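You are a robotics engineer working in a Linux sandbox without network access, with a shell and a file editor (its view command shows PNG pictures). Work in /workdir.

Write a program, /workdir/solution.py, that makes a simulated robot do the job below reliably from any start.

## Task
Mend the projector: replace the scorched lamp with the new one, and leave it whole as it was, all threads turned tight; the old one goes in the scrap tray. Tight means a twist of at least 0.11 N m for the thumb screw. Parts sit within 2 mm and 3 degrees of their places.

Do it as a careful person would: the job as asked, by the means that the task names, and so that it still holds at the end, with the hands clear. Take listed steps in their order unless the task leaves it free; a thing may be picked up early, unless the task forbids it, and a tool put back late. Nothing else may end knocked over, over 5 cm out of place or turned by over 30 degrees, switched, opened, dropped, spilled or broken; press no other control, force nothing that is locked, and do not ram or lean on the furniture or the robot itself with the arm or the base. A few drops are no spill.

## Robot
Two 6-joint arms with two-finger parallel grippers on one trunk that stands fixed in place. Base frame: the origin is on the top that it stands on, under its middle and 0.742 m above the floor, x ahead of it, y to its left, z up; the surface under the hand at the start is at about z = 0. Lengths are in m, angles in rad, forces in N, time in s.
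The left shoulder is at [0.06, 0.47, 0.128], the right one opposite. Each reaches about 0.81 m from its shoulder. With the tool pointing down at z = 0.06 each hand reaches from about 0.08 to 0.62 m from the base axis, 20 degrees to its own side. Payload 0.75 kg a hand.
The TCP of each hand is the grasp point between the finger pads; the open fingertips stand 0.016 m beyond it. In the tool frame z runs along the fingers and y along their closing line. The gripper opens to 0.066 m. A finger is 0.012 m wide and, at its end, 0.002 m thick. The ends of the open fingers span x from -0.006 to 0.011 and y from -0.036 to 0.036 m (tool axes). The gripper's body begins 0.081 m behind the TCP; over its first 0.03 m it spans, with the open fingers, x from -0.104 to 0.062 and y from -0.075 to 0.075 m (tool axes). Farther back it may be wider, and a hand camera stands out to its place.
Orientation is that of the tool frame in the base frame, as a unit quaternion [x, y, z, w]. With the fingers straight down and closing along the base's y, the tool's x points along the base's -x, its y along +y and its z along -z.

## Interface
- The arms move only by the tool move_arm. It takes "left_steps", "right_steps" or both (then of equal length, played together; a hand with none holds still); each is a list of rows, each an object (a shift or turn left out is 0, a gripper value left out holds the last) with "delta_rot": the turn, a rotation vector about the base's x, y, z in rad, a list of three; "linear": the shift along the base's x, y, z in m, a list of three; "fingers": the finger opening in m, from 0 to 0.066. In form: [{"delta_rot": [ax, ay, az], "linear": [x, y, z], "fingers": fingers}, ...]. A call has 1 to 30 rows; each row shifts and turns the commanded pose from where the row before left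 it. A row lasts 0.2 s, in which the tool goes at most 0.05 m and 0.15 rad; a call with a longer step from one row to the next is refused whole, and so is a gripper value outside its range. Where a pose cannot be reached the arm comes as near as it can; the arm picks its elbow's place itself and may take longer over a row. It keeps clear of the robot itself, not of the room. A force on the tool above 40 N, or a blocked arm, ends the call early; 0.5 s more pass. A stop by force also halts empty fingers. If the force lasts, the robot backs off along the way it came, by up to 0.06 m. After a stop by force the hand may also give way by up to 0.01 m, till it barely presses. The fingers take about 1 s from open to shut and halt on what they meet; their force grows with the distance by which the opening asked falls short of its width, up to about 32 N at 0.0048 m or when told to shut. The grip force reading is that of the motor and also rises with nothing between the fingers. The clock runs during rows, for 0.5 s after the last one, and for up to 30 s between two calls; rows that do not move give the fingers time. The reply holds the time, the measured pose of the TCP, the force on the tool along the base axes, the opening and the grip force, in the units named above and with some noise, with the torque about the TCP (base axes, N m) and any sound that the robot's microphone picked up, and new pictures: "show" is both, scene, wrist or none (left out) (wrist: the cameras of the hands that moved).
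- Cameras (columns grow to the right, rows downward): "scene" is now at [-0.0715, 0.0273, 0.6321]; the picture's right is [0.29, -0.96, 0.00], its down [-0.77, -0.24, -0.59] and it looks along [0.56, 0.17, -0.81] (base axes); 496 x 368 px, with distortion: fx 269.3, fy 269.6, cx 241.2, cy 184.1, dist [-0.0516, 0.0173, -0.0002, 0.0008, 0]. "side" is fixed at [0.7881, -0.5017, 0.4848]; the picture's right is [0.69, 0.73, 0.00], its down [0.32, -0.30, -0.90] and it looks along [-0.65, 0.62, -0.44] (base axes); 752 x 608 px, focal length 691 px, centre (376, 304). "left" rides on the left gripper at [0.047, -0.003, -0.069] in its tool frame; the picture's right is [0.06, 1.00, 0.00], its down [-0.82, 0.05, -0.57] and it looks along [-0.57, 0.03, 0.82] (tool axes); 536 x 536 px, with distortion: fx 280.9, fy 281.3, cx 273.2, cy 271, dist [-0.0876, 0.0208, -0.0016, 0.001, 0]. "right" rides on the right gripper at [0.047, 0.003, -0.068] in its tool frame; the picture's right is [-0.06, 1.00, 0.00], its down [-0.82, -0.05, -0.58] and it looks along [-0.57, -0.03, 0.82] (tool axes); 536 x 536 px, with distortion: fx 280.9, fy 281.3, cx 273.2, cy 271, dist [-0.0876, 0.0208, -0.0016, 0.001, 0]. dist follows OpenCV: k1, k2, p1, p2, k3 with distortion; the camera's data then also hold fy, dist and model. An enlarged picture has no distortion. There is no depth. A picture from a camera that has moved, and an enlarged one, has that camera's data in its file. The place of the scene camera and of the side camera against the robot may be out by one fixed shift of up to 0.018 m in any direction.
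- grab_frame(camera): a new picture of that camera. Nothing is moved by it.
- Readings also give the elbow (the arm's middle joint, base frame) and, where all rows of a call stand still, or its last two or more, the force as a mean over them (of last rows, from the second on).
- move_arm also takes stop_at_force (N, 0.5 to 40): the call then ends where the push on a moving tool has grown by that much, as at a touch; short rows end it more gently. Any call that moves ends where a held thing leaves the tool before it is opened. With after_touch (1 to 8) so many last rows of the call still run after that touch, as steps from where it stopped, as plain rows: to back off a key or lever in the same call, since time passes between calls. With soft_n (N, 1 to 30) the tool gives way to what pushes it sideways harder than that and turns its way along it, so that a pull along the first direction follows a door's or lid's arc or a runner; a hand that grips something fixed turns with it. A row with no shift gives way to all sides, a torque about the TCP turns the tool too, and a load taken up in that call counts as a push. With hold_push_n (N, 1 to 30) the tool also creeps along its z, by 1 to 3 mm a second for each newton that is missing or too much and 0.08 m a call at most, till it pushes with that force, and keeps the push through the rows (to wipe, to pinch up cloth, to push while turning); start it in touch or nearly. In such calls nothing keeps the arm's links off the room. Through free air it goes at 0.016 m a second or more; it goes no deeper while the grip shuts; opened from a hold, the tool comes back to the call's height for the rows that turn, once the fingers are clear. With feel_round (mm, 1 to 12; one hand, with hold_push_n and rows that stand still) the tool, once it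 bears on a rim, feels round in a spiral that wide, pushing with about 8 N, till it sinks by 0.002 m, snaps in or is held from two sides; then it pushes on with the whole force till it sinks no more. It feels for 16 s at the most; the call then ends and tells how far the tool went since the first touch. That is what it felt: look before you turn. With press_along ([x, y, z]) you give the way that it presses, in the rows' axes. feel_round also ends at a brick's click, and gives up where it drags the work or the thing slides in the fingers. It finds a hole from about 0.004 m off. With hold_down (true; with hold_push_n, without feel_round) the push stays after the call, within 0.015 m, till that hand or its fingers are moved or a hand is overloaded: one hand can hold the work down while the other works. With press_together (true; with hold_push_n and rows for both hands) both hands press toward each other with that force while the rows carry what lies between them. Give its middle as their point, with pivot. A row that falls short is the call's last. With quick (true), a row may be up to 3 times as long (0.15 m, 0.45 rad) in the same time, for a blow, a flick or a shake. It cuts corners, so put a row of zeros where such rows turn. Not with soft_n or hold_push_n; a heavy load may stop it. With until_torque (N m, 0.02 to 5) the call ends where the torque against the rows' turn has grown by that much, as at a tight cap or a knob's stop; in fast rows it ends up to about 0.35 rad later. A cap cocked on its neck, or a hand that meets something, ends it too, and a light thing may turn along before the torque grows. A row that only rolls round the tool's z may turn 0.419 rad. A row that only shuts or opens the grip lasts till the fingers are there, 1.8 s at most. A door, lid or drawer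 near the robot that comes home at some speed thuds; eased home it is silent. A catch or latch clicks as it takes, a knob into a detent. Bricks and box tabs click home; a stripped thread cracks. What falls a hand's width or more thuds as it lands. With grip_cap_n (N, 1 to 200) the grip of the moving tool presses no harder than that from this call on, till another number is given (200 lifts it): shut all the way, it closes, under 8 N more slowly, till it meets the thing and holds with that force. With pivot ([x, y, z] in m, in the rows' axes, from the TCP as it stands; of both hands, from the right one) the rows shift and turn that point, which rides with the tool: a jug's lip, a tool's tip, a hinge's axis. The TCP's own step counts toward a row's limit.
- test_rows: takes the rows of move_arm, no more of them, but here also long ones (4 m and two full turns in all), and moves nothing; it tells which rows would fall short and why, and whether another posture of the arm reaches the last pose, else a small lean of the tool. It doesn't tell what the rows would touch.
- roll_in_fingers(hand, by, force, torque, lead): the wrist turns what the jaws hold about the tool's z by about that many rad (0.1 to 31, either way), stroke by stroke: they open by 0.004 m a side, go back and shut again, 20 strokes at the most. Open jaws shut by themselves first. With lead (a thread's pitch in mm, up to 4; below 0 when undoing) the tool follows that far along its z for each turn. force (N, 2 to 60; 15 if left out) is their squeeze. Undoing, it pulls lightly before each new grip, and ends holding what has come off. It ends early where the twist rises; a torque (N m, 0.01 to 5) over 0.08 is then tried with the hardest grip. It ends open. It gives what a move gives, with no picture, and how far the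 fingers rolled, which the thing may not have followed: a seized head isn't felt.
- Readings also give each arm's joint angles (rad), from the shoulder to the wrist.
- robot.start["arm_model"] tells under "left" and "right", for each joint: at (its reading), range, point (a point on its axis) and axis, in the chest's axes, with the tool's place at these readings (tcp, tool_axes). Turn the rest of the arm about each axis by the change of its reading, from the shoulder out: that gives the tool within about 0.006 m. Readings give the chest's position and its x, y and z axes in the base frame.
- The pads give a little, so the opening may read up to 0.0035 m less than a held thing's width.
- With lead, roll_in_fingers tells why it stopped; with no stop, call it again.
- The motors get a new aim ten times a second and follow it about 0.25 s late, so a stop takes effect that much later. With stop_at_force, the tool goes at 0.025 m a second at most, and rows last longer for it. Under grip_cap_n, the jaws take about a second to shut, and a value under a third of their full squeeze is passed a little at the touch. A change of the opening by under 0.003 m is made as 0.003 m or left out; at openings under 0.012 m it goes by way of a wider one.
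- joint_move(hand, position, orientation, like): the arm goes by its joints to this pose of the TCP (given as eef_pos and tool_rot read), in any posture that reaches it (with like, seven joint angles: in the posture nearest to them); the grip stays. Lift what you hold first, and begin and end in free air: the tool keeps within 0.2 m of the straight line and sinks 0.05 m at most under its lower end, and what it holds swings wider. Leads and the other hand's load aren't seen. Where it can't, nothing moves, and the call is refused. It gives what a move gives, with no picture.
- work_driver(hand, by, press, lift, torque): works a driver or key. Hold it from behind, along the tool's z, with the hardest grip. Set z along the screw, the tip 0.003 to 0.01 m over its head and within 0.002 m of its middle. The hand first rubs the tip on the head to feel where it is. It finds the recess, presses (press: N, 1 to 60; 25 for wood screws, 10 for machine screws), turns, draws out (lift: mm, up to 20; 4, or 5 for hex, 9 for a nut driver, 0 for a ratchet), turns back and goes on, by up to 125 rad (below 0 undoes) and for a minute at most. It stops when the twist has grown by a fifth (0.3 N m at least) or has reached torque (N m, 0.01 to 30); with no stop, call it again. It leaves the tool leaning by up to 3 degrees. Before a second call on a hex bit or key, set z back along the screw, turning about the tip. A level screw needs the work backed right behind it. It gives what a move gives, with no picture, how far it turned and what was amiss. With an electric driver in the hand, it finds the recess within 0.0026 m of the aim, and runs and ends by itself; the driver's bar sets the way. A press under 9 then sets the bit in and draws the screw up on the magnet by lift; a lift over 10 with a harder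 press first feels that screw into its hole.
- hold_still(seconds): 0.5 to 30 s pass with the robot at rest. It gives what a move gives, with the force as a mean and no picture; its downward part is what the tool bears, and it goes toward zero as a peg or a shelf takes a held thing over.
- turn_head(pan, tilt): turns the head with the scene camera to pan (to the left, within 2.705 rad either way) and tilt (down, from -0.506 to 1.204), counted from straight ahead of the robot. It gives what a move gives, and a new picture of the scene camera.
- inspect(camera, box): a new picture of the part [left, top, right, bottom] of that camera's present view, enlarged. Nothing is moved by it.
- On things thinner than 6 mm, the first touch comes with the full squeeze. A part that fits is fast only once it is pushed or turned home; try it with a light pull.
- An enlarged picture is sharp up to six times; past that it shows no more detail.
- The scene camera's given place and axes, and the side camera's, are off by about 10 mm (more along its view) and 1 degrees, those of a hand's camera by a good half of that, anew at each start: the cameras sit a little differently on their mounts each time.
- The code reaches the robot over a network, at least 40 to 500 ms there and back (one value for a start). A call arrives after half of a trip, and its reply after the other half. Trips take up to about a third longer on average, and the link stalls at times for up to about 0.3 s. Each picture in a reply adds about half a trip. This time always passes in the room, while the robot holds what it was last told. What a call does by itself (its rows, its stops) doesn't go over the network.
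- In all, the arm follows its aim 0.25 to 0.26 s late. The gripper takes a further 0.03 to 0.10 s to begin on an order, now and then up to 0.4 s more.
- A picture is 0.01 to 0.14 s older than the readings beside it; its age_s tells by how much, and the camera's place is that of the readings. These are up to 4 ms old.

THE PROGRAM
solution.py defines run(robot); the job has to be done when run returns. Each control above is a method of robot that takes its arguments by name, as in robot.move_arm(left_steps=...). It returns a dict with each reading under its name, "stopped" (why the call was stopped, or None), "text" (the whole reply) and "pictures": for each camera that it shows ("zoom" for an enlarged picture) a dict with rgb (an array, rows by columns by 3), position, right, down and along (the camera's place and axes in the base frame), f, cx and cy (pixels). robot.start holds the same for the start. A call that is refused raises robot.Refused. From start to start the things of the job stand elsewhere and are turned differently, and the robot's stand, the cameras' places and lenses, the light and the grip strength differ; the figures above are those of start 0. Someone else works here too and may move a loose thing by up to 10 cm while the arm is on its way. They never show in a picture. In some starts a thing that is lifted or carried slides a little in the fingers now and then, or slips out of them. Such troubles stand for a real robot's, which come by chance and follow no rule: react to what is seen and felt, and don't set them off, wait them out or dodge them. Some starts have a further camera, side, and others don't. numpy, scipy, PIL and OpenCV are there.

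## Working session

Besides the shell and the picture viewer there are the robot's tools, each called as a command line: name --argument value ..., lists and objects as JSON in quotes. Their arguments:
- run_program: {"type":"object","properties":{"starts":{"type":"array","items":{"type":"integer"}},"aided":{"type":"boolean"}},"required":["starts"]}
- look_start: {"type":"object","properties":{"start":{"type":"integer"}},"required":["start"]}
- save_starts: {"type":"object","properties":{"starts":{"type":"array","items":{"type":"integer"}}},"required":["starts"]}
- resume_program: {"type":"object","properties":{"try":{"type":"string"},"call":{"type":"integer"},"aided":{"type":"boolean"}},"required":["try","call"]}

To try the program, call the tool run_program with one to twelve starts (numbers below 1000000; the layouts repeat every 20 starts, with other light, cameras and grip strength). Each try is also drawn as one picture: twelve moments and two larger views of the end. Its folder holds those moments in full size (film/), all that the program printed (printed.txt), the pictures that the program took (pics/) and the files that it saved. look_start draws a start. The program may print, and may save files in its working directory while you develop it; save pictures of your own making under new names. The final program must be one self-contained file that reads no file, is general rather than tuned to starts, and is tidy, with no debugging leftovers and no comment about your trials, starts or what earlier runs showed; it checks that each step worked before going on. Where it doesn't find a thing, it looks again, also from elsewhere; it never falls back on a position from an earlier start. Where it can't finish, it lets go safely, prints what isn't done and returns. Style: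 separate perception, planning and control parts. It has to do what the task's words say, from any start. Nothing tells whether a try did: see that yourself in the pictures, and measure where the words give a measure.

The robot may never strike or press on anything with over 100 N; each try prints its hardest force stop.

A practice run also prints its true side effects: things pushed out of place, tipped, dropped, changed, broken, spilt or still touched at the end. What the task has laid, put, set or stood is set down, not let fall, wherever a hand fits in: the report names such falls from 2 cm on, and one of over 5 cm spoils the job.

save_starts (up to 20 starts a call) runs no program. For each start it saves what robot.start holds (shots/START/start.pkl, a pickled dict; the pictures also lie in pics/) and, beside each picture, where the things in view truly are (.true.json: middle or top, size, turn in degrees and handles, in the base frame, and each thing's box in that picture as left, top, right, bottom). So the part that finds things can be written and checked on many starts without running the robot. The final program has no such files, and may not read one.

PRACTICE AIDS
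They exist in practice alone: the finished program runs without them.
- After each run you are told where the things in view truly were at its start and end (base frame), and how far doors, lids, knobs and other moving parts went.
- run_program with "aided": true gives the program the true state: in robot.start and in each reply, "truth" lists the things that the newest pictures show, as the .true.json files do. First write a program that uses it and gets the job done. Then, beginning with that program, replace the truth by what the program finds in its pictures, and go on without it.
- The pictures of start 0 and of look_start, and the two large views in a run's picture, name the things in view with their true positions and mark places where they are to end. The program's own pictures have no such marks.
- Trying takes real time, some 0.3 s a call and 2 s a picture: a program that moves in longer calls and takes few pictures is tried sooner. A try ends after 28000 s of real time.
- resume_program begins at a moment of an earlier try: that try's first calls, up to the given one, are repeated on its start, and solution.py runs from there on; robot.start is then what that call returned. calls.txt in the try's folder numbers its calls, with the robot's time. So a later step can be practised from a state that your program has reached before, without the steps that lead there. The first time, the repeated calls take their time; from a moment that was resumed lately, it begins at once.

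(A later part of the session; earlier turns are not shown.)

```bash
cd /workdir && cat src/a_head.py src/b_fit.py
```

```text
"""Replace a projector's scorched lamp with two soft arms, guided by the hand cameras."""
from itertools import chain, islice, repeat

import cv2
import numpy as np
from scipy import ndimage
from scipy.optimize import least_squares
from scipy.spatial import ConvexHull
from scipy.spatial.transform import Rotation

MM = 0.001
X, Y, Z = np.eye(3)


# ----------------------------------------------------------------------------------------------
# Geometry: a pose is a 4 x 4 matrix
# ----------------------------------------------------------------------------------------------

def unit(v):
    return np.asarray(v, float) / np.linalg.norm(v)


def pose(rot=None, at=(0, 0, 0)):
    out = np.eye(4)
    if rot is not None:
        out[:3, :3] = rot
    out[:3, 3] = at
    return out


def shift(x=0.0, y=0.0, z=0.0):
    return pose(at=(x, y, z))


def turn(rotvec):
    return pose(cv2.Rodrigues(np.asarray(rotvec, float))[0])


def inv(p):
    return pose(p[:3, :3].T, -p[:3, :3].T @ p[:3, 3])


def apply(p, points):
    return np.asarray(points, float) @ p[:3, :3].T + p[:3, 3]


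def rotvec(rot):
    return Rotation.from_matrix(rot[:3, :3]).as_rotvec()


def gap(a, b):
    """Shift and turn, along the outer axes, that take pose a to pose b."""
    return np.r_[b[:3, 3] - a[:3, 3], rotvec(b[:3, :3] @ a[:3, :3].T)]


def moved(p, step):
    """Pose p shifted, and turned about its own origin, by a step along the outer axes."""
    return pose(turn(step[3:])[:3, :3] @ p[:3, :3], p[:3, 3] + step[:3])


def wrap(angle):
    return (angle + np.pi) % (2 * np.pi) - np.pi


def heading(v):
    return np.arctan2(v[1], v[0])


def angle_between(a, b):
    return np.arccos(np.clip(unit(a) @ unit(b), -1, 1))


def upended(up):
    """The least turn that makes the direction up point upward."""
    axis = np.cross(up, Z)
    return turn(axis / max(np.linalg.norm(axis), 1e-9) * angle_between(up, Z))


# ----------------------------------------------------------------------------------------------
# Perception: fitting the edges of a known shape to pictures
# ----------------------------------------------------------------------------------------------

# Channels of a picture. STARK is the brightness, damped so that only strong edges count.
LIGHT, STARK, BLUE, GREEN, YELLOW, RED, WARM = CHANNELS = range(7)


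class Picture:
    """One camera picture with its lens, its reported pose and colour channels to find edges in."""

    def __init__(self, data):
        self.rgb = np.asarray(data["rgb"], np.float32)
        self.height, self.width = self.rgb.shape[:2]
        self.focal = np.array([data["f"], data.get("fy", data["f"])], float)
        self.centre = np.array([data["cx"], data["cy"]], float) - 0.5
        self.dist = np.array(data.get("dist", np.zeros(5)), float)
        axes = np.column_stack([data["right"], data["down"], data["along"]])
        self.reported = pose(Rotation.from_matrix(axes).as_matrix(), data["position"])
        r, g, b = np.moveaxis(self.rgb, 2, 0)
        self.channels = [(r + g + b) / 3, (r + g + b) / 18, b.copy(), 2 * (g - (r + b) / 2) - np.abs(r - b) / 2,
                         np.minimum(r, g) - b, r - np.maximum(g, b), 2 * r - b]
        self._cache = {}

    def project(self, points):
        """Pixels of points given in the camera's frame."""
        depth = np.maximum(points[..., 2], 1e-4)
        x, y = np.clip(points[..., 0] / depth, -3, 3), np.clip(points[..., 1] / depth, -3, 3)
        k1, k2, p1, p2, k3 = self.dist
        r2 = x * x + y * y
        gain = 1 + r2 * (k1 + r2 * (k2 + r2 * k3))
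        return self.centre + self.focal * np.stack(
            [x * gain + 2 * p1 * x * y + p2 * (r2 + 2 * x * x),
             y * gain + 2 * p2 * x * y + p1 * (r2 + 2 * y * y)], -1)

    def rays(self, pixels):
        """Directions of pixels in the camera's frame."""
        pixels = np.atleast_2d(np.asarray(pixels, float))
        rays = np.c_[(pixels - self.centre) / self.focal, np.ones(len(pixels))]
        for _ in range(8):
            rays[:, :2] += (pixels - self.project(rays)) / self.focal
        return rays

    def inside(self, pixels, margin=2):
        return np.all((pixels > margin) & (pixels < [self.width - 1 - margin, self.height - 1 - margin]), -1)

    def smooth(self, channel, blur):
        if (channel, blur) not in self._cache:
            self._cache[channel, blur] = cv2.GaussianBlur(self.channels[channel], (0, 0), blur)
        return self._cache[channel, blur]

    def sample(self, channel, pixels, blur=0.6):
        pixels = np.asarray(pixels, np.float32).reshape(-1, *np.shape(pixels)[-2:])
        return cv2.remap(self.smooth(channel, blur), pixels[..., 0].copy(), pixels[..., 1].copy(),
                         cv2.INTER_LINEAR, borderMode=cv2.BORDER_REPLICATE)

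    def slopes(self, blur):
        """For each channel the direction in which it rises; the length saturates at 1 on clear edges."""
        if ("slopes", blur) not in self._cache:
            floor = (self.smooth(LIGHT, 2 * blur) + 25) * 0.05 / blur
            out = []
            for channel in CHANNELS:
                dy, dx = np.gradient(self.smooth(channel, blur))
                out.append(np.dstack([dx, dy]) / np.sqrt(dx * dx + dy * dy + floor * floor)[..., None])
            self._cache["slopes", blur] = np.pad(np.array(out), [(0, 0), (1, 1), (1, 1), (0, 0)])
        return self._cache["slopes", blur]


class Shape:
    """Edge points of a rigid thing, and convex blocks that hide what lies behind them.

    Each edge point holds its place, its tangent, the side on which its colour channel is higher and
    the normals of the two faces that meet there; it shows when just one of these faces the camera.
    Shapes are drawn in millimetres and kept in metres.
    """

    def __init__(self, *parts):
        self.edges = np.concatenate([np.zeros((0, 5, 3))] + [p.edges for p in parts])
        self.channel = np.concatenate([np.zeros(0, int)] + [p.channel for p in parts])
        self.blocks = [block for p in parts for block in p.blocks]

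    def placed(self, where):
        out = Shape(self)
        out.edges = self.edges @ where[:3, :3].T
        out.edges[:, 0] += where[:3, 3]
        out.blocks = [block @ inv(where) for block in self.blocks]
        return out

    def bare(self, margin=0.0):
        """The blocks alone, grown by a margin, for a thing that only stands in the way."""
        out = Shape()
        out.blocks = [block - [0, 0, 0, margin] for block in self.blocks]
        return out

    def showing(self, eye):
        """Which edge points are seen from the point eye."""
        view = eye - self.edges[:, 0]
        view /= np.linalg.norm(view, axis=1, keepdims=True)
        facing = np.einsum("nkj,nj->nk", self.edges[:, 3:], view)
        seen = (facing[:, 0] > 1e-6) != (facing[:, 1] > 1e-6)
        seen[seen] = ~self.hides(self.edges[seen, 0], eye)
        return seen

    def hides(self, points, eye):
        """Which points lie behind a block, seen from the point eye."""
        hidden = np.zeros(len(points), bool)
        for block in self.blocks:
            at_point = points @ block[:, :3].T + block[:, 3] + 0.05 * MM
            at_eye = block[:, :3] @ eye + block[:, 3] + 0.05 * MM
            with np.errstate(divide="ignore", invalid="ignore"):
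                crossing = at_point / (at_point - at_eye)
            enters = np.where(at_point > 0, np.where(at_eye > 0, np.inf, crossing), 0).max(1)
            leaves = np.where((at_point <= 0) & (at_eye > 0), crossing, 1).min(1)
            hidden |= enters < leaves
        return hidden


def line(a, b, side, channel, faces=(Z, (0, 0, 0)), step=2.0, trim=0.0):
    """An edge from a to b whose channel is higher toward side."""
    a, b = np.asarray(a, float), np.asarray(b, float)
    length = np.linalg.norm(b - a)
    count = max(1, int((length - 2 * trim) / step + 0.37))
    out = Shape()
    out.edges = np.tile([a, unit(b - a), unit(side), faces[0], faces[1]], (count, 1, 1))
    out.edges[:, 0] = MM * (a + np.outer(trim + (np.arange(count) + 0.5) / count * (length - 2 * trim), unit(b - a)))
    out.channel = np.full(count, channel)
    return out


def patch(corners, channel, higher_inside, step=2.0, trim=0.0):
    """The border of a flat printed patch; the corners run anticlockwise, seen from outside."""
    corners = np.asarray(corners, float)
    normal = unit(np.cross(corners[1] - corners[0], corners[2] - corners[1]))
    sign = 1 if higher_inside else -1
    return Shape(*[line(a, b, sign * np.cross(normal, b - a), channel, (normal, np.zeros(3)), step, trim)
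                   for a, b in zip(corners, np.roll(corners, -1, 0))])


def block(corners):
    out = Shape()
    out.blocks = [np.unique(ConvexHull(MM * np.asarray(corners, float)).equations.round(7), axis=0)]
    return out


def solid(rings, channel, higher_inside, step=2.0, skip_foot=False):
    """The outline of a convex body stacked from level, anticlockwise rings of corners."""
    rings = np.asarray(rings, float)
    ahead = np.roll(rings, -1, 1)
    walls = np.cross(ahead[:-1] - rings[:-1], rings[1:] - rings[:-1])
    walls /= np.linalg.norm(walls, axis=2, keepdims=True)
    count = rings.shape[1]
    layers = np.concatenate([np.tile(-Z, (1, count, 1)), walls, np.tile(Z, (1, count, 1))])
    sign = -1 if higher_inside else 1
    parts = [block(rings.reshape(-1, 3))]
    for k in range(len(rings)):
        for i in range(count):
            if k or not skip_foot:
                faces = layers[k, i], layers[k + 1, i]
                parts.append(line(rings[k, i], ahead[k, i], sign * sum(faces), channel, faces, step))
            if k + 1 < len(rings):
                faces = walls[k, i - 1], walls[k, i]
                parts.append(line(rings[k, i], rings[k + 1, i], sign * sum(faces), channel, faces, step))
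    return Shape(*parts)


def rectangle(x0, x1, y0, y1, z, radius=0.0, cuts=4):
    """Anticlockwise corners of a level rectangle, rounded if a radius is given."""
    corners = []
    for k, (x, y) in enumerate([(x1 - radius, y1 - radius), (x0 + radius, y1 - radius),
                                (x0 + radius, y0 + radius), (x1 - radius, y0 + radius)]):
        for a in (k + np.linspace(0, 1, cuts + 1 if radius else 1)) * np.pi / 2:
            corners.append((x + radius * np.cos(a), y + radius * np.sin(a), z))
    return np.array(corners)


def circle(x, y, z, radius, cuts=24):
    a = (np.arange(cuts) + 0.5) * 2 * np.pi / cuts
    return np.c_[x + radius * np.cos(a), y + radius * np.sin(a), np.full(cuts, z)]


class View:
    """A picture, the pose of its camera in some frame, and what stands in the way in that frame."""

    def __init__(self, picture, camera, obstacles=None):
        self.picture, self.camera = picture, camera
        self.obstacles = obstacles or Shape()

    def pixels(self, points):
        return self.picture.project(apply(inv(self.camera), points))

    def scale(self, point):
        """Pixels per metre at a point."""
        return self.picture.focal[0] / np.linalg.norm(point - self.camera[:3, 3])

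    def on_level(self, pixels, height):
        """Where the rays of pixels meet a level plane."""
        rays = self.picture.rays(pixels) @ self.camera[:3, :3].T
        return self.camera[:3, 3] + rays * ((height - self.camera[2, 3]) / rays[:, 2:])

    def outline(self, shape, where):
        """Indices, pixels and picture normals (toward the higher side) of the edge points in sight."""
        eye = self.camera[:3, 3]
        index = np.flatnonzero(shape.showing(apply(inv(where), eye)))
        to_camera = inv(self.camera) @ where
        points = apply(to_camera, shape.edges[index, 0])
        tangent, side = np.moveaxis(shape.edges[index, 1:3] @ to_camera[:3, :3].T, 1, 0)
        pixels = self.picture.project(points)
        along = self.picture.project(points + 1e-4 * tangent) - pixels
        normals = along[:, ::-1] * [1, -1] / (np.linalg.norm(along, axis=1, keepdims=True) + 1e-12)
        normals *= np.sign(np.sum(normals * (self.picture.project(points + 1e-4 * side) - pixels), 1))[:, None]
        broadside = np.linalg.norm(np.cross(points, tangent), axis=1) / np.linalg.norm(points, axis=1)
        thinned = index * 0.618 % 1 < 1.3 * broadside      # foreshortened edges would count for too much
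        keep = thinned & (points[:, 2] > 0.01) & self.picture.inside(pixels)
        keep[keep] = ~self.obstacles.hides(apply(where, shape.edges[index[keep], 0]), eye)
        return index[keep], pixels[keep], normals[keep]

    def offsets(self, channels, pixels, normals, reach):
        """How far along each normal the clearest rising edge lies, and a weight for its clearness."""
        steps = np.arange(-reach - 1, reach + 1.01, 0.5)
        along = normals[:, None, ::-1] * [1, -1]
        profile = np.zeros((len(pixels), len(steps)))
        for channel in np.unique(channels):
            pick = channels == channel
            across = pixels[pick, None] + normals[pick, None] * steps[:, None]
            profile[pick] = sum(self.picture.sample(channel, across + k * along[pick]) for k in (-1, 0, 1)) / 3
        rise = profile[:, 2:] - profile[:, :-2]
        steps = steps[1:-1]
        peaks = np.where((rise[:, 1:-1] >= rise[:, :-2]) & (rise[:, 1:-1] > rise[:, 2:]), rise[:, 1:-1], 0)
        best = 1 + np.argmax(peaks * (1 - 0.6 * (steps[1:-1] / reach) ** 2), 1)
        rows = np.arange(len(pixels))
        before, top, after = rise[rows, best - 1], rise[rows, best], rise[rows, best + 1]
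        fine = np.clip(0.5 * (after - before) / np.maximum(2 * top - before - after, 1e-6), -0.5, 0.5)
        contrast = peaks[rows, best - 1] / (self.picture.sample(LIGHT, pixels, 2.0)[0] + 25)
        return steps[best] + 0.5 * fine, np.clip((contrast - 0.025) / 0.04, 0, 1)

    def best_shift(self, shape, where, reach, blur=1.5):
        """Score and size of the picture shift within reach that best lays the outline on edges."""
        index, pixels, normals = self.outline(shape, where)
        if len(index) < 10:
            return -1.0, np.zeros(2)
        thin = slice(None, None, max(1, len(index) // 200))
        channels, pixels, normals = shape.channel[index[thin]], pixels[thin], normals[thin]
        steps = np.arange(-int(reach / blur), int(reach / blur) + 1) * blur
        u = np.clip(np.rint(pixels[:, :1] + steps).astype(int) + 1, 0, self.picture.width + 1)
        v = np.clip(np.rint(pixels[:, 1:] + steps).astype(int) + 1, 0, self.picture.height + 1)
        slopes = self.picture.slopes(blur)[channels[:, None, None], v[:, :, None], u[:, None, :]]
        scores = np.mean(np.maximum(np.einsum("nvuk,nk->nvu", slopes, normals.astype(np.float32)), 0) ** 3, 0)
        row, column = np.unravel_index(np.argmax(scores), scores.shape)
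        return scores[row, column], np.array([steps[column], steps[row]])


class Fit:
    """A fitted pose, with the share and count of edge points that agree with it.

    firmness is that share again, among the points that pin the pose down in its least confirmed direction.
    """

    def __init__(self, where, share=0.0, count=0.0, firmness=0.0):
        self.pose, self.share, self.count, self.firmness = where, share, count, firmness
        self.merit = share * np.sqrt(count)

    def good(self, share=0.6, count=35):
        return self.share >= share and self.count >= count


def nudged(where, step):
    """A pose shifted and turned along its own axes."""
    return where @ pose(turn(step[3:])[:3, :3], step[:3])


def refine(views, shape, start, slack, reaches=(8, 5, 3, 2, 2), prior=None):
    """Pose of a shape near start that lays its edges on the pictures' edges.

    slack holds how far the pose may be expected to shift and turn from prior along its own axes.
    """
    where, prior = start, start if prior is None else prior
    stiffness = np.diag(1 / np.asarray(slack, float) ** 2)
    for reach in reaches:
        rows, misses, weights = [], [], []
        for view in views:
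            index, pixels, normals = view.outline(shape, where)
            if len(index) == 0:
                continue
            miss, weight = view.offsets(shape.channel[index], pixels, normals, reach)
            points = shape.edges[index, 0]
            pull = np.stack([np.sum((view.pixels(apply(where, points + 1e-5 * axis)) - pixels) * normals, 1) / 1e-5
                             for axis in np.eye(3)], 1)
            rows.append(np.c_[pull, np.cross(points, pull)])
            misses.append(miss)
            weights.append(weight)
        if not rows:
            return Fit(start)
        rows, misses, weights = np.concatenate(rows), np.concatenate(misses), np.concatenate(weights)
        drift = inv(prior) @ where
        drift = np.r_[drift[:3, 3], rotvec(drift)]
        step = np.zeros(6)
        for width in np.geomspace(1.5 * reach, max(0.5 * reach, 1.0), 6):
            trust = weights * np.maximum(1 - ((misses - rows @ step) / width) ** 2, 0) ** 2
            normal = rows.T @ (rows * trust[:, None]) + stiffness
            step = np.linalg.solve(normal, rows.T @ (trust * misses) - stiffness @ drift)
        where = nudged(where, step)
    agree = weights * (np.abs(misses - rows @ step) < 0.8)
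    confirmed = np.linalg.solve(rows.T @ rows + stiffness, rows.T @ (rows * agree[:, None]) + stiffness)
    return Fit(where, agree.mean(), agree.sum(), np.linalg.eigvals(confirmed).real.min())


def swung(view, where, shift_px):
    """A pose swung about the camera so that its picture moves by about shift_px."""
    tilt = shift_px / view.picture.focal
    return view.camera @ turn([-tilt[1], tilt[0], 0]) @ inv(view.camera) @ where


def slid(view, where, shift_px):
    """A pose slid level so that its picture moves by shift_px."""
    start = view.pixels(where[:3, 3])
    return pose(where[:3, :3], view.on_level(start + shift_px, where[2, 3])[0])


def ranked(view, shape, guesses, reach, move, blur):
    """Guessed poses, each shifted by up to reach pixels onto the picture's edges, best first."""
    scored = [(*view.best_shift(shape, guess, reach, blur), guess) for guess in guesses]
    return [move(view, guess, shift_px) for _, shift_px, guess in sorted(scored, key=lambda item: -item[0])]


def search(views, shape, guesses, slack, reach, move=swung, keep=3, blur=1.5, prior=None):
    """The best fit from several guessed poses, each first shifted by up to reach pixels."""
    starts = ranked(views[0], shape, guesses, reach, move, blur)[:keep]
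    return max((refine(views, shape, start, slack, prior=prior) for start in starts), key=lambda fit: fit.merit)
```

```bash
cd /workdir && cat src/c_shapes.py src/d_find.py
```

```text
# ----------------------------------------------------------------------------------------------
# Perception: the shapes of the fingers and of the job's things
# ----------------------------------------------------------------------------------------------

TOP = 0.107            # height of the projector's top; its frame lies there, in the middle of the lamp bay
TRAY_FLOOR = 0.004
LAMP_HOME = -0.025     # a seated lamp's top against the projector's top
LIP = 0.003            # the cover's lip stands this far below its plate
SCREW_Y = 0.056        # the screws sit this far to either side of the bay's middle
SCREW_HOME = 0.021     # height of a screw's top over the cover's underside when it sits right down
SCREW_HANG = 0.010     # how far its tip then stands out below the cover
SCREW_HEAD = 0.0215    # its head's width
SCREW_NECK = 0.023     # a screw's frame lies on its axis, this far below its top
CASE = (-70, 140, -93, 197)                            # the projector's outline, mm
LAMP_BOX = np.array([[-29.6, -38.8, -56], [29.6, 38.8, 0]]) * MM


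def box(x0, x1, y0, y1, z0, z1):
    return block(np.r_[rectangle(x0, x1, y0, y1, z0), rectangle(x0, x1, y0, y1, z1)])


def finger_edges(opening):
    """The straight edges of both fingers that the hand's camera sees, in the tool frame."""
    parts, faces = [], (unit([1, 0, -1]), np.zeros(3))
    for s in (-1, 1):
        near, far, root, ridge, shoulder = [
            (x, s * (opening / 2 / MM + y), z) for x, y, z in
            [(6.75, 0.1, 16), (-1.75, 0, 15.8), (-25.3, 6.54, -48), (8.44, 2.7, 14), (15.2, 17.56, -20)]]
        parts += [line(near, far, Z, STARK, faces, 0.5, 1.0), line(far, root, -X - s * Y, STARK, faces, 1.5, 1.5),
                  line(ridge, shoulder, X + s * Y + Z, STARK, faces, 1.0)]
    return Shape(*parts)


def gripper_blocks(opening):
    """What the gripper hides from its own camera, in the tool frame."""
    blade = [(-3, -1, 17), (9.5, -1, 17), (9.5, 3.5, 17), (-3, 3.5, 17),
             (-32, 6, -60), (24, 5, -60), (24, 37, -60), (-32, 37, -60)]
    knuckle = [(x, y, z) for x, z in [(20, -38), (27, -50), (27, -75), (-30, -75)] for y in (4, 42)]
    return Shape(box(-104, 25, -80, 80, -100, -75),
                 *[block([(x, s * (opening / 2 / MM + y), z) for x, y, z in corners])
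                   for s in (-1, 1) for corners in (blade, knuckle)])


def projector_shape():
    """The projector's top: its warning label, its key panel and its rounded rim."""
    return Shape(
        patch(rectangle(53.1, 86.9, -54.9, 54.9, 0), BLUE, False, trim=1),
        patch(rectangle(60.1, 119.8, 74.1, 173.6, 0), BLUE, False, trim=1),
        *[patch(circle(88.1, 122.6 + k * 30.7, 1.3, 8.8, 12), BLUE, True, 4) for k in (-1, 0, 1)],
        solid([rectangle(*CASE, -3.5, 15), rectangle(-66.5, 136.5, -89.5, 193.5, 0, 11.5)], BLUE, True, 5))


def lettering_shape():
    """Straight edges of the warning label's big letters; each runs with the yellow to its left."""
    edges = [(75.6, 33.93, 82.5, 33.93), (82.5, 32.32, 77, 32.32), (75.35, 28.6, 75.35, 33.7), (81.5, 22.68, 75.8, 20.61),
             (75.6, 19.22, 82.5, 19.22), (82.5, 11.68, 75.6, 11.68), (82.8, 9.8, 82.8, 6), (77.8, 8.65, 75.6, 8.65),
             (75.3, -7.9, 75.3, -3), (80.5, -20.33, 77.5, -20.33), (75.8, -25.68, 81.5, -24.17), (81.5, -33.93, 75.8, -32.39)]
    return Shape(*[line((x0, y0, 0), (x1, y1, 0), (y0 - y1, x1 - x0, 0), LIGHT, step=1.5) for x0, y0, x1, y1 in edges])


def bay_shape():
    """What the cover hides: the bay's rim and the two brass inserts."""
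    rim = rectangle(-30.75, 30.75, -40, 40, 0)
    return Shape(*[line(a, b, Z - unit(np.cross(Z, b - a)), BLUE, (Z, unit(np.cross(Z, b - a))), 2, 4)
                   for a, b in zip(rim, np.roll(rim, -1, 0))],
                 *[patch(circle(0, s * SCREW_Y / MM, 0.1, 5, 12), BLUE, False) for s in (-1, 1)])


def case_blocks():
    """The projector's body round its bay."""
    x0, x1, y0, y1 = CASE
    return Shape(*[box(*part, -TOP / MM, 0) for part in
                   [(x0, -31, y0, y1), (31, x1, y0, y1), (x0, x1, 40, y1), (x0, x1, y0, -40)]])


def cover_shape():
    """The lamp cover; its frame lies in the middle of the plate's underside."""
    return Shape(
        solid([rectangle(-42, 42, -69.05, 69.05, z, 6.1) for z in (0.1, 2.74)], WARM, False),
        *[patch(rectangle(x - 1.2, x + 1.2, -35, 35, 3.8), LIGHT, False, 4) for x in (-30, -24, -18, 18, 24, 30)],
        box(-6.5, 6.5, -18.5, 18.5, 4, 20.5))


def lamp_marks(tab_channel):
    """A lamp's tab and the marks beside it; its frame lies at the foot of the tab, x away from the lens."""
    tab = [rectangle(-5.9, 5.9, -20.7, 20.7, z, 1.8, 1) for z in (0, 19.3)] + [rectangle(-4, 4, -19, 19, 21.1, 0.7, 1)]
    return Shape(solid(tab, tab_channel, True, 2, skip_foot=True),
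                 patch(rectangle(-27.2, -10.2, -28.75, 28.75, 0.1), LIGHT, True, 2, 0.5),
                 patch(rectangle(11, 27, -33.7, 10, 0.1), BLUE, True, 2, 0.5),
                 patch([(29.7, 16, 0.3), (29.7, 25.3, 0.3), (17.1, 37.9, 0.3), (7.8, 37.9, 0.3)], YELLOW, True, 2, 0.3))


def lamp_shape(tab_channel):
    def ring(z, inset):
        x, y, cut = 29.6 - inset, 38.8 - inset, 13.6 - 0.586 * inset
        return [(x, y - cut, z), (x - cut, y, z), (-x, y, z), (-x, -y, z), (x, -y, z)]

    label = [(29.7, -21.9, -34.5), (29.7, 21.9, -34.5), (29.7, 21.9, -16.5), (29.7, -21.9, -16.5)]
    return Shape(solid([ring(-55.6, 2.6), ring(-52.8, 0), ring(0, 0)], LIGHT, False), lamp_marks(tab_channel),
                 patch(label, STARK, True, 2, 0.5))


PROJECTOR, CASE_BLOCKS, COVER = projector_shape(), case_blocks(), cover_shape()
PROJECTOR_CLOSE_UP = Shape(PROJECTOR, lettering_shape(), bay_shape())
SCREW = solid([circle(0, 0, SCREW_NECK / MM - z, 11.15) for z in (13.1, 2.4)], LIGHT, False)
NEW_LAMP, OLD_LAMP = lamp_shape(GREEN), lamp_shape(RED)
LAMP_FOOT = box(-33, 33, -42, 42, -60, -40)
TRAY = solid([rectangle(-70, 70, -85, 85, z) for z in (0, 28)], RED, True, 4)
TRAY_WALLS = Shape(*[box(*part, 0, 28) for part in
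                     [(-70, -67, -85, 85), (67, 70, -85, 85), (-70, 70, -85, -82), (-70, 70, 82, 85)]])


# ----------------------------------------------------------------------------------------------
# Perception: finding things whose place is not known yet
# ----------------------------------------------------------------------------------------------

LOOSE = np.array([0.03, 0.03, 0.03, 0.1, 0.1, 0.1])     # slack of a fit that may move freely
FLAT = np.array([0.02, 0.02, 0.02, 0.05, 0.05, 0.05])   # slack of a fit near a resting pose


def hand_camera_mount(picture, nominal, opening):
    """The camera's true pose in the tool frame, from how the fingers lie in its picture."""
    def across(view, guess, shift_px):
        return pose(at=guess[:3, 3] + view.camera[:3, :2] @ (shift_px / picture.focal * 0.09))

    guesses = [pose(at=nominal[:3, 2] * depth) for depth in np.arange(-0.021, 0.0211, 0.003)]
    fit = search([View(picture, nominal)], finger_edges(opening), guesses, [0.008, 0.005, 0.008, 0.007, 0.007, 0.007],
                 30, across, prior=np.eye(4))
    return inv(fit.pose) @ nominal, fit


def peaks(view, level, score, size, least=0.3):
    """Places on a level plane where a patch of that size outscores its surroundings, best first."""
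    cell = 0.005
    grid = np.stack(np.meshgrid(np.arange(-0.2, 0.65, cell), np.arange(-0.7, 0.75, cell), [level]), -1)[:, :, 0]
    points = apply(inv(view.camera), grid)
    pixels = view.picture.project(points)
    seen = view.picture.inside(pixels) & (points[..., 2] > 0.6 * np.hypot(points[..., 0], points[..., 1]))
    seen[seen] = ~view.obstacles.hides(grid[seen], view.camera[:3, 3])
    if not seen.any():
        return []
    channels = [view.picture.sample(channel, pixels, 1.0) for channel in CHANNELS]
    values = np.where(seen, score(channels, np.median(channels[LIGHT][seen])), 0).astype(np.float32)
    contrast = ndimage.gaussian_filter(values, 0.3 * size / cell) - 0.7 * ndimage.gaussian_filter(values, size / cell)
    found = (contrast == ndimage.maximum_filter(contrast, int(size / cell))) & (contrast > least)
    return list(grid[found][np.argsort(-contrast[found])])


def is_yellow(channels, usual):
    return channels[YELLOW] > 0.45 * channels[LIGHT] + 10


def is_red(channels, usual):
    return channels[RED] > 0.6 * channels[LIGHT] + 10


def is_dark(channels, usual):
    dark = (channels[LIGHT] < 0.5 * usual) & ~is_red(channels, usual)
    return dark + 2.0 * (channels[GREEN] > 0.8 * channels[LIGHT] + 15)


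def is_bluish(channels, usual):
    blueness = channels[BLUE] / (channels[LIGHT] + 0.1)
    white = np.median(blueness[channels[LIGHT] >= np.percentile(channels[LIGHT], 98)])
    return (blueness > 1.015 * white) & (channels[LIGHT] < usual) & (channels[LIGHT] > 0.35 * usual)


def spun(at, rots, count, span=2 * np.pi):
    """Poses at a place: each of the orientations, turned about the upright in count steps."""
    return [pose(at=at) @ turn(Z * span * k / count) @ rot for rot in rots for k in range(count)]


def rummage(view, shape, guesses, reach):
    """The best fit from guesses that may be reach metres off sideways."""
    scale = view.scale(guesses[0][:3, 3])
    blur = float(np.clip(np.round(0.005 * scale) / 2, 1, 4))
    return search([view], shape, guesses, FLAT, reach * scale, slid, 5, blur)


def shortlist(view, shape, guesses, reach):
    """The likeliest of many rough guesses, slid into place on a blurred picture and each turned a little either way."""
    scale = view.scale(guesses[0][:3, 3])
    best = ranked(view, shape, guesses, reach * scale, slid, max(1.0, float(np.round(0.004 * scale))))[:24]
    return [moved(guess, np.r_[0, 0, 0, 0, 0, yaw]) for guess in best for yaw in (-0.09, 0, 0.09)]


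def track(view, shape, where, reach, slack=FLAT):
    """The fit of a thing that is expected within reach of a pose."""
    near = refine([view], shape, where, slack)
    if near.good(0.8) and near.firmness > 0.5:
        return near
    guesses = [moved(where, np.r_[0, 0, rise, 0, 0, yaw]) for rise in (0, -0.006, 0.006) for yaw in (0, -0.08, 0.08)]
    far = rummage(view, shape, guesses, reach)
    return far if far.merit > 1.1 * near.merit else near


def best_of(fits, count):
    """The first fit that is clearly right, else the best one on which that many edge points agree, else None."""
    best = None
    for fit in fits:
        if fit.good(0.45, count) and (best is None or fit.merit > best.merit):
            best = fit
        if fit.good(0.6, count) and fit.firmness > 0.3:
            break
    return best


def lamp_height(up):
    """Height of a resting lamp's frame over its support, if its own axis up points upward."""
    return -np.min(LAMP_BOX @ up)


def lamp_rest(up):
    """The pose of a lamp that rests with its own axis up pointing upward, its body's middle over the origin."""
    rest = shift(z=lamp_height(up)) @ upended(up)
    return shift(*-apply(rest, LAMP_BOX.mean(0))[:2]) @ rest


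def hanging(side):
    """The pose of a screw that sits right down in its hole, in the cover's frame."""
    return shift(0, side * SCREW_Y, SCREW_HOME - SCREW_NECK)


def screw_rests(cover, side):
    """Poses of a screw in a hole of the cover: upright at several heights, or tipped to any side."""
    hole = cover @ shift(0, side * SCREW_Y, 0.0027)
    tipped = [turn(X * 0.54) @ shift(z=0.002)]
    return [hole @ shift(z=z) for z in (-0.0047, 0, 0.0053)] + [hole @ rest for rest in spun((0, 0, 0), tipped, 16)]


def upward_axis(thing):
    """The thing's own axis that points most nearly upward."""
    return max([X, -X, Y, -Y, Z, -Z], key=lambda axis: (thing[:3, :3] @ axis)[2])


def levelled(where, height):
    """A pose with its small tilt taken out, at that height."""
    rot = upended(where[:3, :3] @ upward_axis(where))[:3, :3] @ where[:3, :3]
    return pose(rot, np.r_[where[:2, 3], height])


def grounded(view, where, height):
    """A pose seen from afar, levelled and moved along its line of sight to that height."""
    return pose(levelled(where, height)[:3, :3], view.on_level(view.pixels(where[:3, 3]), height)[0])


def over_case(projector, point, margin=0.0):
    """Whether a point lies over the projector."""
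    x, y, _ = apply(inv(projector), point) / MM
    return CASE[0] - margin / MM < x < CASE[1] + margin / MM and CASE[2] - margin / MM < y < CASE[3] + margin / MM


def spots_on_supports(view, projector, rise, score, size):
    """Likely places of a thing of that height on the projector or the table, at the height of the support."""
    on_top = [spot for spot in peaks(view, TOP + rise, score, size, 0.15) if over_case(projector, spot, 0.02)]
    on_table = [spot for spot in peaks(view, rise, score, size, 0.15) if not over_case(projector, spot, -0.02)]
    return [spot - rise * Z for spot in on_table[:5] + on_top[:3]]


def find_projector(view):
    """The projector's pose in a view, or None."""
    fit = best_of((rummage(view, PROJECTOR, spun(spot, [shift(-0.07)], 48), 0.02)
                   for spot in peaks(view, TOP, is_yellow, 0.05, 0.15)[:5]), 35)
    return fit and grounded(view, fit.pose, TOP)


def find_tray(view):
    """The tray's pose in a view, or None."""
    fit = best_of((rummage(view, TRAY, spun(spot * [1, 1, 0], [np.eye(4)], 18, np.pi), 0.05)
                   for spot in peaks(view, 0.015, is_red, 0.12, 0.15)[:3]), 35)
    return fit and grounded(view, fit.pose, 0.0)


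def find_cover(view, closer, projector, before):
    """The cover's pose in a view, or None; as both its ends look alike, it is taken to have turned little."""
    nearby = before[:3, 3] * [1, 1, 0] + rectangle(-35, 35, -35, 35, 0) * MM
    spots = spots_on_supports(view, projector, LIP, is_bluish, 0.09)
    spots += [spot + TOP * Z * over_case(projector, spot) for spot in nearby]
    fit = best_of((rummage(closer(view, spot, 0.11), COVER, spun(spot + LIP * Z, [np.eye(4)], 24, np.pi), 0.04)
                   for spot in spots), 35)
    if fit is None:
        return None
    where = fit.pose @ turn(Z * np.pi * (fit.pose[:3, 0] @ before[:3, 0] < 0))
    return grounded(view, where, LIP + TOP * (where[2, 3] > TOP / 2))


def right_way_round(view, shape, fit, lead=1.0):
    """A lamp's fit, or its twin turned about the tab if that leads by a factor; the outline alone suits both."""
    twin = refine([view], shape, fit.pose @ turn(Z * np.pi), FLAT)
    return twin if twin.merit > lead * fit.merit else fit


def find_lamp(view, closer, projector, shape):
    """The pose of a lamp that rests on the table or the projector, or None; closer gives a better view round a point."""
    def fit_at(spot):
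        near = closer(view, spot + 0.035 * Z, 0.095)
        guesses = shortlist(near, shape, spun(spot, rests, 24), 0.055)
        return right_way_round(near, shape, rummage(near, shape, guesses, 0.016))

    rests = [lamp_rest(up) for up in (X, Z, -X, Y, -Y)]
    fit = best_of(map(fit_at, spots_on_supports(view, projector, 0.035, is_dark, 0.07)), 140)
    if fit is None:
        return None
    height = lamp_height(upward_axis(fit.pose))
    return grounded(view, fit.pose, height + TOP * (fit.pose[2, 3] - height > TOP / 2))


def find_lamp_in_bay(view, closer, projector, shape):
    """The pose of a lamp at any depth in the bay, or None."""
    guesses = [projector @ shift(z=z) for z in np.arange(LAMP_HOME, 0.06, 0.003)]
    fit = best_of([rummage(closer(view, projector[:3, 3], 0.095), shape, guesses, 0.02)], 120)
    return fit and fit.pose
```

```bash
cd /workdir && cat src/e_plan.py
```

```text
# ----------------------------------------------------------------------------------------------
# Planning: reach, clearance and routes of one arm
# ----------------------------------------------------------------------------------------------

class Kinematics:
    """The six turning joints of one arm, from the model that the robot tells."""

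    def __init__(self, model, chest):
        self.offsets = np.zeros(6)       # true joint angles less read ones
        self.used = [i for i, axis in enumerate(model["axis"]) if np.any(axis)]
        self.at = np.array(model["at"])[self.used]
        self.range = np.array(model["range"])[self.used]
        self.axes = np.array([unit(model["axis"][i]) for i in self.used])
        self.points = np.array(model["point"])[self.used] + chest
        self.tool = pose(Rotation.from_matrix(np.array(model["tool_axes"]).T).as_matrix(), model["tcp"] + chest)
        self.shoulder = self.points[1]
        self.roll_sense = np.sign(self.axes[5] @ self.tool[:3, 2])

    def chain(self, joints):
        """The tool's pose, and each joint's axis and a point on it."""
        link, axes, points = np.eye(4), [], []
        for axis, point, angle in zip(self.axes, self.points, joints - self.at):
            axes.append(link[:3, :3] @ axis)
            points.append(link[:3, :3] @ point + link[:3, 3])
            rot = cv2.Rodrigues(axis * angle)[0]
            link = link @ pose(rot, point - rot @ point)
        return link @ self.tool, np.array(axes), np.array(points)

    def forward(self, joints):
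        """The tool's pose and its Jacobian."""
        tool, axes, points = self.chain(joints)
        return tool, np.c_[np.cross(axes, tool[:3, 3] - points), axes].T

    def solve(self, target, near):
        """The joint angles next to near that give the target pose, or None; their ranges are not checked."""
        joints = np.array(near, float)
        for _ in range(25):
            tool, jacobian = self.forward(joints)
            miss = gap(tool, target)
            if np.abs(miss).max() < 2e-5:
                return joints
            step = np.linalg.solve(jacobian.T @ jacobian + 1e-6 * np.eye(6), jacobian.T @ miss)
            joints += step * min(1, 0.5 / np.abs(step).max())
        return None

    def stretch(self, tool):
        """Distance of the wrist from the shoulder."""
        return np.linalg.norm(apply(tool, (0, 0, -0.2)) - self.shoulder)

    def allows(self, joints, margin):
        """Whether the joints keep a margin from their stops, and the wrist from its straight position."""
        if joints is None:
            return False
        read = joints - self.offsets
        return read[4] > 0.15 + margin and np.all((read > self.range[:, 0] + margin) & (read < self.range[:, 1] - margin))

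    def posture(self, tool):
        """Joint angles, elbow up, that reach a pose with some ease, or None."""
        if self.stretch(tool) > 0.592:
            return None
        facing = heading(apply(tool, (0, 0, -0.2)) - self.shoulder)
        waist = self.at[0] + self.axes[0, 2] * wrap(facing - heading(self.points[4] - self.shoulder))
        joints = np.array([waist, 0.2, 1.7, 0, 1.2, 0])
        seed = self.chain(joints)[0]
        twist = inv(seed) @ upended(-seed[:3, 2]).T @ upended(-tool[:3, 2]) @ tool
        joints[5] = self.roll_sense * heading(twist[:3, 0])
        joints = self.solve(tool, joints)
        if joints is not None:
            joints[5] = wrap(joints[5])
        return joints if self.allows(joints, 0.15) and abs(joints[3]) < 1.5 else None


def spread(a, b, count):
    return np.linspace(np.asarray(a, float), np.asarray(b, float), count).reshape(-1, 3)


def finger_points(opening):
    """Points on the fingers' outer corners, in the tool frame."""
    y = opening / 2 / MM
    tips = [(-2, y, 16), (7, y, 16), (-2, y + 2.5, 16), (8.5, y + 2.5, 15)]
    roots = [(-28, y + 7, -56), (24, y + 5, -56), (-28, y + 35, -56), (24, y + 35, -56)]
    points = spread(tips, roots, 10)
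    return MM * np.r_[points, points * [1, -1, 1]]


def palm_points():
    """Points on the gripper's body and its cameras, in the tool frame."""
    grid = [(x, y, z) for x in (-45, 0, 45) for y in np.linspace(-75, 75, 7) for z in (-81, -115)]
    grid += [(x, y, z) for x in (-104, -75, 62) for y in (-45, 0, 45) for z in (-81, -115, -150)]
    return MM * np.array(grid + [(x, y, -57) for x in (35, 60) for y in (-15, 15)], float)


def box_points(low, high, count=3):
    """Points on a box's surface."""
    grid = np.stack(np.meshgrid(*np.linspace(low, high, count).T), -1).reshape(-1, 3)
    return grid[np.any((grid == low) | (grid == high), 1)]


def distances(points, shape):
    """How far each point stays outside a shape's blocks; near their corners it errs low."""
    return np.min([(points @ planes[:, :3].T + planes[:, 3]).max(1) for planes in shape.blocks], 0)


def post(a, b, radius):
    """A block round the stretch from a to b."""
    ring = apply(upended(unit(np.subtract(b, a))).T, circle(0, 0, 0, radius / MM, 8))
    return block(np.r_[ring + np.asarray(a) / MM, ring + np.asarray(b) / MM])


def straight(start, goal, step, swing):
    """Poses on the straight way to a goal, the start left out."""
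    way = gap(start, goal)
    count = int(max(np.linalg.norm(way[:3]) / step, np.linalg.norm(way[3:]) / swing)) + 1
    return [moved(start, way * (k + 1) / count) for k in range(count)]


def raised(tool, height):
    return shift(z=max(0.0, height - tool[2, 3])) @ tool


class Planner:
    """Tells which poses and routes one arm can take among obstacles."""

    PALM = palm_points()
    STEP, SWING = 0.03, 0.11

    def __init__(self, kinematics):
        self.kinematics = kinematics

    def clearance(self, tool, opening, obstacles, load=None):
        """The hand's least distance from obstacles, less a margin for each of its parts."""
        least = min(distances(apply(tool, finger_points(opening)), obstacles).min() - 0.003,
                    distances(apply(tool, self.PALM), obstacles).min() - 0.012,
                    distances(apply(tool, [(0, 0, -0.15), (0, 0, -0.2)]), obstacles).min() - 0.05)
        return least if load is None else min(least, distances(apply(tool, load), obstacles).min())

    def fits(self, tools, opening, obstacles):
        """Whether the hand can be at all of these poses."""
        return (all(self.clearance(tool, opening, obstacles) >= 0 for tool in tools)
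                and all(self.kinematics.posture(tool) is not None for tool in tools))

    def easiest(self, grasps, places, obstacles):
        """The first grasp that fits a thing at all of its places, if possible without a long stretch; or None."""
        options = [(grasp, [tool for place in places for tool in grasp.poses(place)]) for grasp in grasps]
        options.sort(key=lambda option: max(0.55, *map(self.kinematics.stretch, option[1])))
        return next((grasp for grasp, tools in options if self.fits(tools, grasp.opening, obstacles)), None)

    def follows(self, joints, path):
        """The joint angles along a path, or None where the arm cannot follow it."""
        track = [joints]
        for tool in path:
            track.append(self.kinematics.solve(tool, track[-1]))
            if not self.kinematics.allows(track[-1], 0.01) or np.abs(track[-1] - track[-2]).max() > 0.5:
                return None
        return np.array(track)

    def level_way(self, joints, start, goal, bow):
        """A path from start to goal that turns as the joints would; bow blends it toward their arc."""
        near, far = self.kinematics.solve(start, joints), self.kinematics.posture(goal)
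        if near is None or far is None:
            return None
        count = int(np.abs(far - near).sum() / 0.05) + 2
        arc = [self.kinematics.chain(near + (far - near) * t)[0] for t in np.linspace(0, 1, count)]
        for tool, at in zip(arc, np.linspace(start[:3, 3], goal[:3, 3], count)):
            tool[:3, 3] = at + bow * (tool[:3, 3] - at)
        path = [start]
        for tool, after in zip(arc[1:], arc[2:]):
            ahead = gap(path[-1], after)
            if np.linalg.norm(ahead[:3]) > self.STEP or np.linalg.norm(ahead[3:]) > self.SWING:
                path.append(tool)
        return path[1:] + [goal]

    def route(self, joints, start, goal, opening, obstacles, load=None):
        """The lowest way up, across and down to a goal that keeps clear of the obstacles, or None."""
        heights = np.arange(min(start[2, 3], goal[2, 3]), 0.33, 0.015)
        best, most = None, -0.004
        for height, bow in ((height, bow) for height in heights for bow in (0, 1, 0.4)):
            up, over = raised(start, height), raised(goal, height)
            across = self.level_way(joints, up, over, bow)
            if across is None:
                continue
            spare = min([self.clearance(tool, opening, obstacles, load) for tool in across[:-1]], default=1.0)
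            path = straight(start, up, 0.015, 1) + [up] + across + [over] + straight(over, goal, 0.015, 1)
            if spare > most and self.follows(joints, path) is not None:
                best, most = path, spare + 0.002
                if spare >= 0.012:
                    break
        return best

    def lookout(self, point, opening, obstacles):
        """A pose from which the hand's camera sees a point from above, or None."""
        outward = pose(at=point) @ turn(Z * heading(point - self.kinematics.shoulder))
        poses = (outward @ turn(Y * (np.pi - lean)) @ shift(z=-back)
                 for back in (0.1, 0.14) for lean in np.radians([0, 15, -15, 30, 45]))
        return next((tool for tool in poses if self.fits([raised(tool, tool[2, 3] + 0.02), tool], opening, obstacles)), None)


# ----------------------------------------------------------------------------------------------
# Planning: grasps, and how to get a lamp upright
# ----------------------------------------------------------------------------------------------

class Grasp:
    """The tool's pose in a thing's frame, the width between the pads, and the opening to come with."""

    PAD = np.array([0.0025, 0, 0.008])     # the middle of the pads' ends, in the tool frame

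    def __init__(self, point, closing, approach, width, opening):
        y, z = unit(closing), unit(approach)
        self.pose = pose(np.c_[np.cross(y, z), y, z], point) @ shift(*-self.PAD)
        self.width, self.opening = width, opening

    def poses(self, thing, back=0.04):
        """The tool's poses at the thing and drawn back from it."""
        return [thing @ self.pose, thing @ self.pose @ shift(z=-back)]

    def lean(self, thing):
        return angle_between((thing @ self.pose)[:3, 2], -Z)


def handle_grasp(point, lean, side):
    """A grasp on the faces of an upright tab. The camera lies to that side in y, and the hand leans toward it."""
    return Grasp(point, side * X, -np.cos(lean) * Z - side * np.sin(lean) * Y, 0.012, 0.028)


def screw_grasps(tipped):
    """Grasps on the head of a screw with that pose in its hole, which close across the plane of its tilt."""
    up = tipped[:3, :3].T @ Z
    return [Grasp((0, 0, SCREW_NECK - 0.005), sense * np.cross(Z, up), -Z - share * (up - Z), SCREW_HEAD, 0.036)
            for share in (0.5, 0.0, 1.0) for sense in (1, -1)]


def lamp_grasps():
    """Grasps on a lamp's tab, by its faces or ends, and across its body, whose fingers stay off the rest."""
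    grasps = []
    for s in (-1, 1):
        for angle in np.radians(np.arange(-80, 81, 10)):
            along, aside = np.cos(angle) * Z, np.sin(angle)
            grasps += [Grasp((0, 0, 0.013), s * X, -along - aside * Y, 0.012, 0.028),
                       Grasp((0, 0, 0.013), s * Y, -along - aside * X, 0.0415, 0.06)]
        for out in (X, -X, Y, -Y):
            point = out * (LAMP_BOX[1] @ np.abs(out) - 0.011) - 0.028 * Z
            grasps.append(Grasp(point, s * Z, -out, 0.056, 0.066))
    body = box(*(LAMP_BOX.T.ravel() / MM))
    return [g for g in grasps if distances(apply(g.pose, finger_points(g.opening)), body).min() > 0.003]


LAMP_GRASPS = lamp_grasps()
LAMP_POINTS = box_points(*LAMP_BOX)
SCREW_TIPS = np.array([(0, s * SCREW_Y, -SCREW_HANG) for s in (-1, 1)])
COVER_POINTS = np.r_[box_points(np.array([-0.042, -0.069, 0]), np.array([0.042, 0.069, 0.004]), 4), SCREW_TIPS]


def bay_grasp(planner, projector, point, rise, side, least):
    """The least leaning grasp, from least degrees on, on a tab in the bay that the arm can lift by rise, or None."""
    for lean in np.radians(np.arange(least, 30, 4)):
        grasp = handle_grasp(point, lean, side)
        tool = projector @ shift(z=rise) @ grasp.pose
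        if planner.kinematics.stretch(tool) < 0.58 + 0.02 * lean and planner.kinematics.posture(tool) is not None:
            return grasp
    return None


class LampPlanner:
    """Finds the next pick and place that brings a lamp to stand ready for a last grasp."""

    def __init__(self, planner, obstacles, last, barred):
        self.planner, self.obstacles, self.last = planner, obstacles, last
        self.grasps = [grasp for grasp in LAMP_GRASPS if grasp not in barred]
        shoulder = planner.kinematics.shoulder
        ring = [shoulder * [1, 1, 0] + radius * np.array([np.cos(a), np.sin(a), 0])
                for radius in (0.28, 0.34, 0.4) for a in np.radians([-60, -45, -30, -15, 0, 15])]
        self.spots = [spot for spot in ring if distances(spot[None] + 0.12 * Z, obstacles)[0] > 0.1
                      and distances(spot[None] + 0.1 * Z, obstacles)[0] > 0.095]

    def fits(self, lamp, grasp):
        return self.planner.fits(grasp.poses(lamp), grasp.opening, self.obstacles)

    def ready(self, lamp):
        return lamp[2, 2] > 0.95 and self.fits(lamp, self.last)

    def picks(self, lamp, lean=0.0):
        """The grasps that the lamp allows where it is, those that lean about so much first."""
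        level = [g for g in self.grasps if abs((lamp @ g.pose)[2, 1]) < 0.6 and g.lean(lamp) < 1.1]
        return [g for g in sorted(level, key=lambda g: abs(g.lean(lamp) - lean)) if self.fits(lamp, g)]

    def places(self, lamp, up, spots):
        """Poses over spots with the axis up pointing upward, those nearest the lamp's first."""
        poses = [place for spot in spots for place in spun(spot, [lamp_rest(up)], 12)]
        return sorted(poses, key=lambda p: np.linalg.norm(gap(lamp, p) * [1, 1, 1, 0.1, 0.1, 0.1]))

    def put_away(self, lamp, in_hand, opening, spots):
        """A pose over one of the spots in which the hand can leave the lamp as it holds it, or None."""
        return next((place for place in self.places(lamp, upward_axis(lamp), spots)
                     if self.planner.fits([place @ inv(in_hand)], min(opening, 0.066), self.obstacles)), None)

    def standing_moves(self, lamp, count=None):
        """Grasps, each with the nearest place, that make the lamp ready at once."""
        places = self.places(lamp, Z, self.spots)[:count]
        for grasp in self.picks(lamp, 0.0 if lamp[2, 2] > 0.7 else 0.7):
            if grasp.lean(np.eye(4)) < 1.25:
                yield from islice(((grasp, p) for p in places if self.fits(p, grasp) and self.ready(p)), 1)

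    def roomy_moves(self, lamp):
        """Grasps and places that only take the lamp to where it can be stood up."""
        picks = self.picks(lamp)
        for place in self.places(lamp, upward_axis(lamp), self.spots) if picks else []:
            grasp = next((g for g in picks if self.fits(place, g)), None)
            if grasp is not None and next(self.standing_moves(place, 40), None):
                yield grasp, place

    def has_way(self, lamp, grasp, place):
        start, load = lamp @ grasp.pose, apply(inv(grasp.pose), LAMP_POINTS)
        return self.planner.route(self.planner.kinematics.posture(start), start, shift(z=0.02) @ place @ grasp.pose,
                                  grasp.width, self.obstacles, load) is not None

    def next_move(self, lamp):
        """The grasp and place of the next move, or None."""
        moves = chain(islice(self.standing_moves(lamp), 3), islice(self.roomy_moves(lamp), 6))
        return next((move for move in moves if self.has_way(lamp, *move)), None)


TABLE = box(-2000, 2000, -2000, 2000, -500, 0)


def stand(shoulders):
    """The head's pole and the arms' bases."""
    base = Shape(post((0, 0, 0), (0, 0, 0.02), 0.11), post((0, 0, 0), (0, 0, 0.19), 0.07), box(-200, 0, -50, 50, 0, 55))
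    return Shape(post((0, 0, 0), (0, 0, 0.09), 0.05), post((0, 0, 0.08), (-0.13, 0, 0.45), 0.026),
                 *[base.placed(shift(*at[:2])) for at in shoulders])


def surroundings(projector):
    """The projector with its lens, and the room behind it in which its leaflet stands."""
    leaflet = block([(x, y, z) for x, z in [(165, -107), (290, 160), (480, 160), (480, -107)] for y in (-310, 400)])
    return Shape(CASE_BLOCKS, box(-84, -70, 80, 165, -95, -12), leaflet).placed(projector)
```

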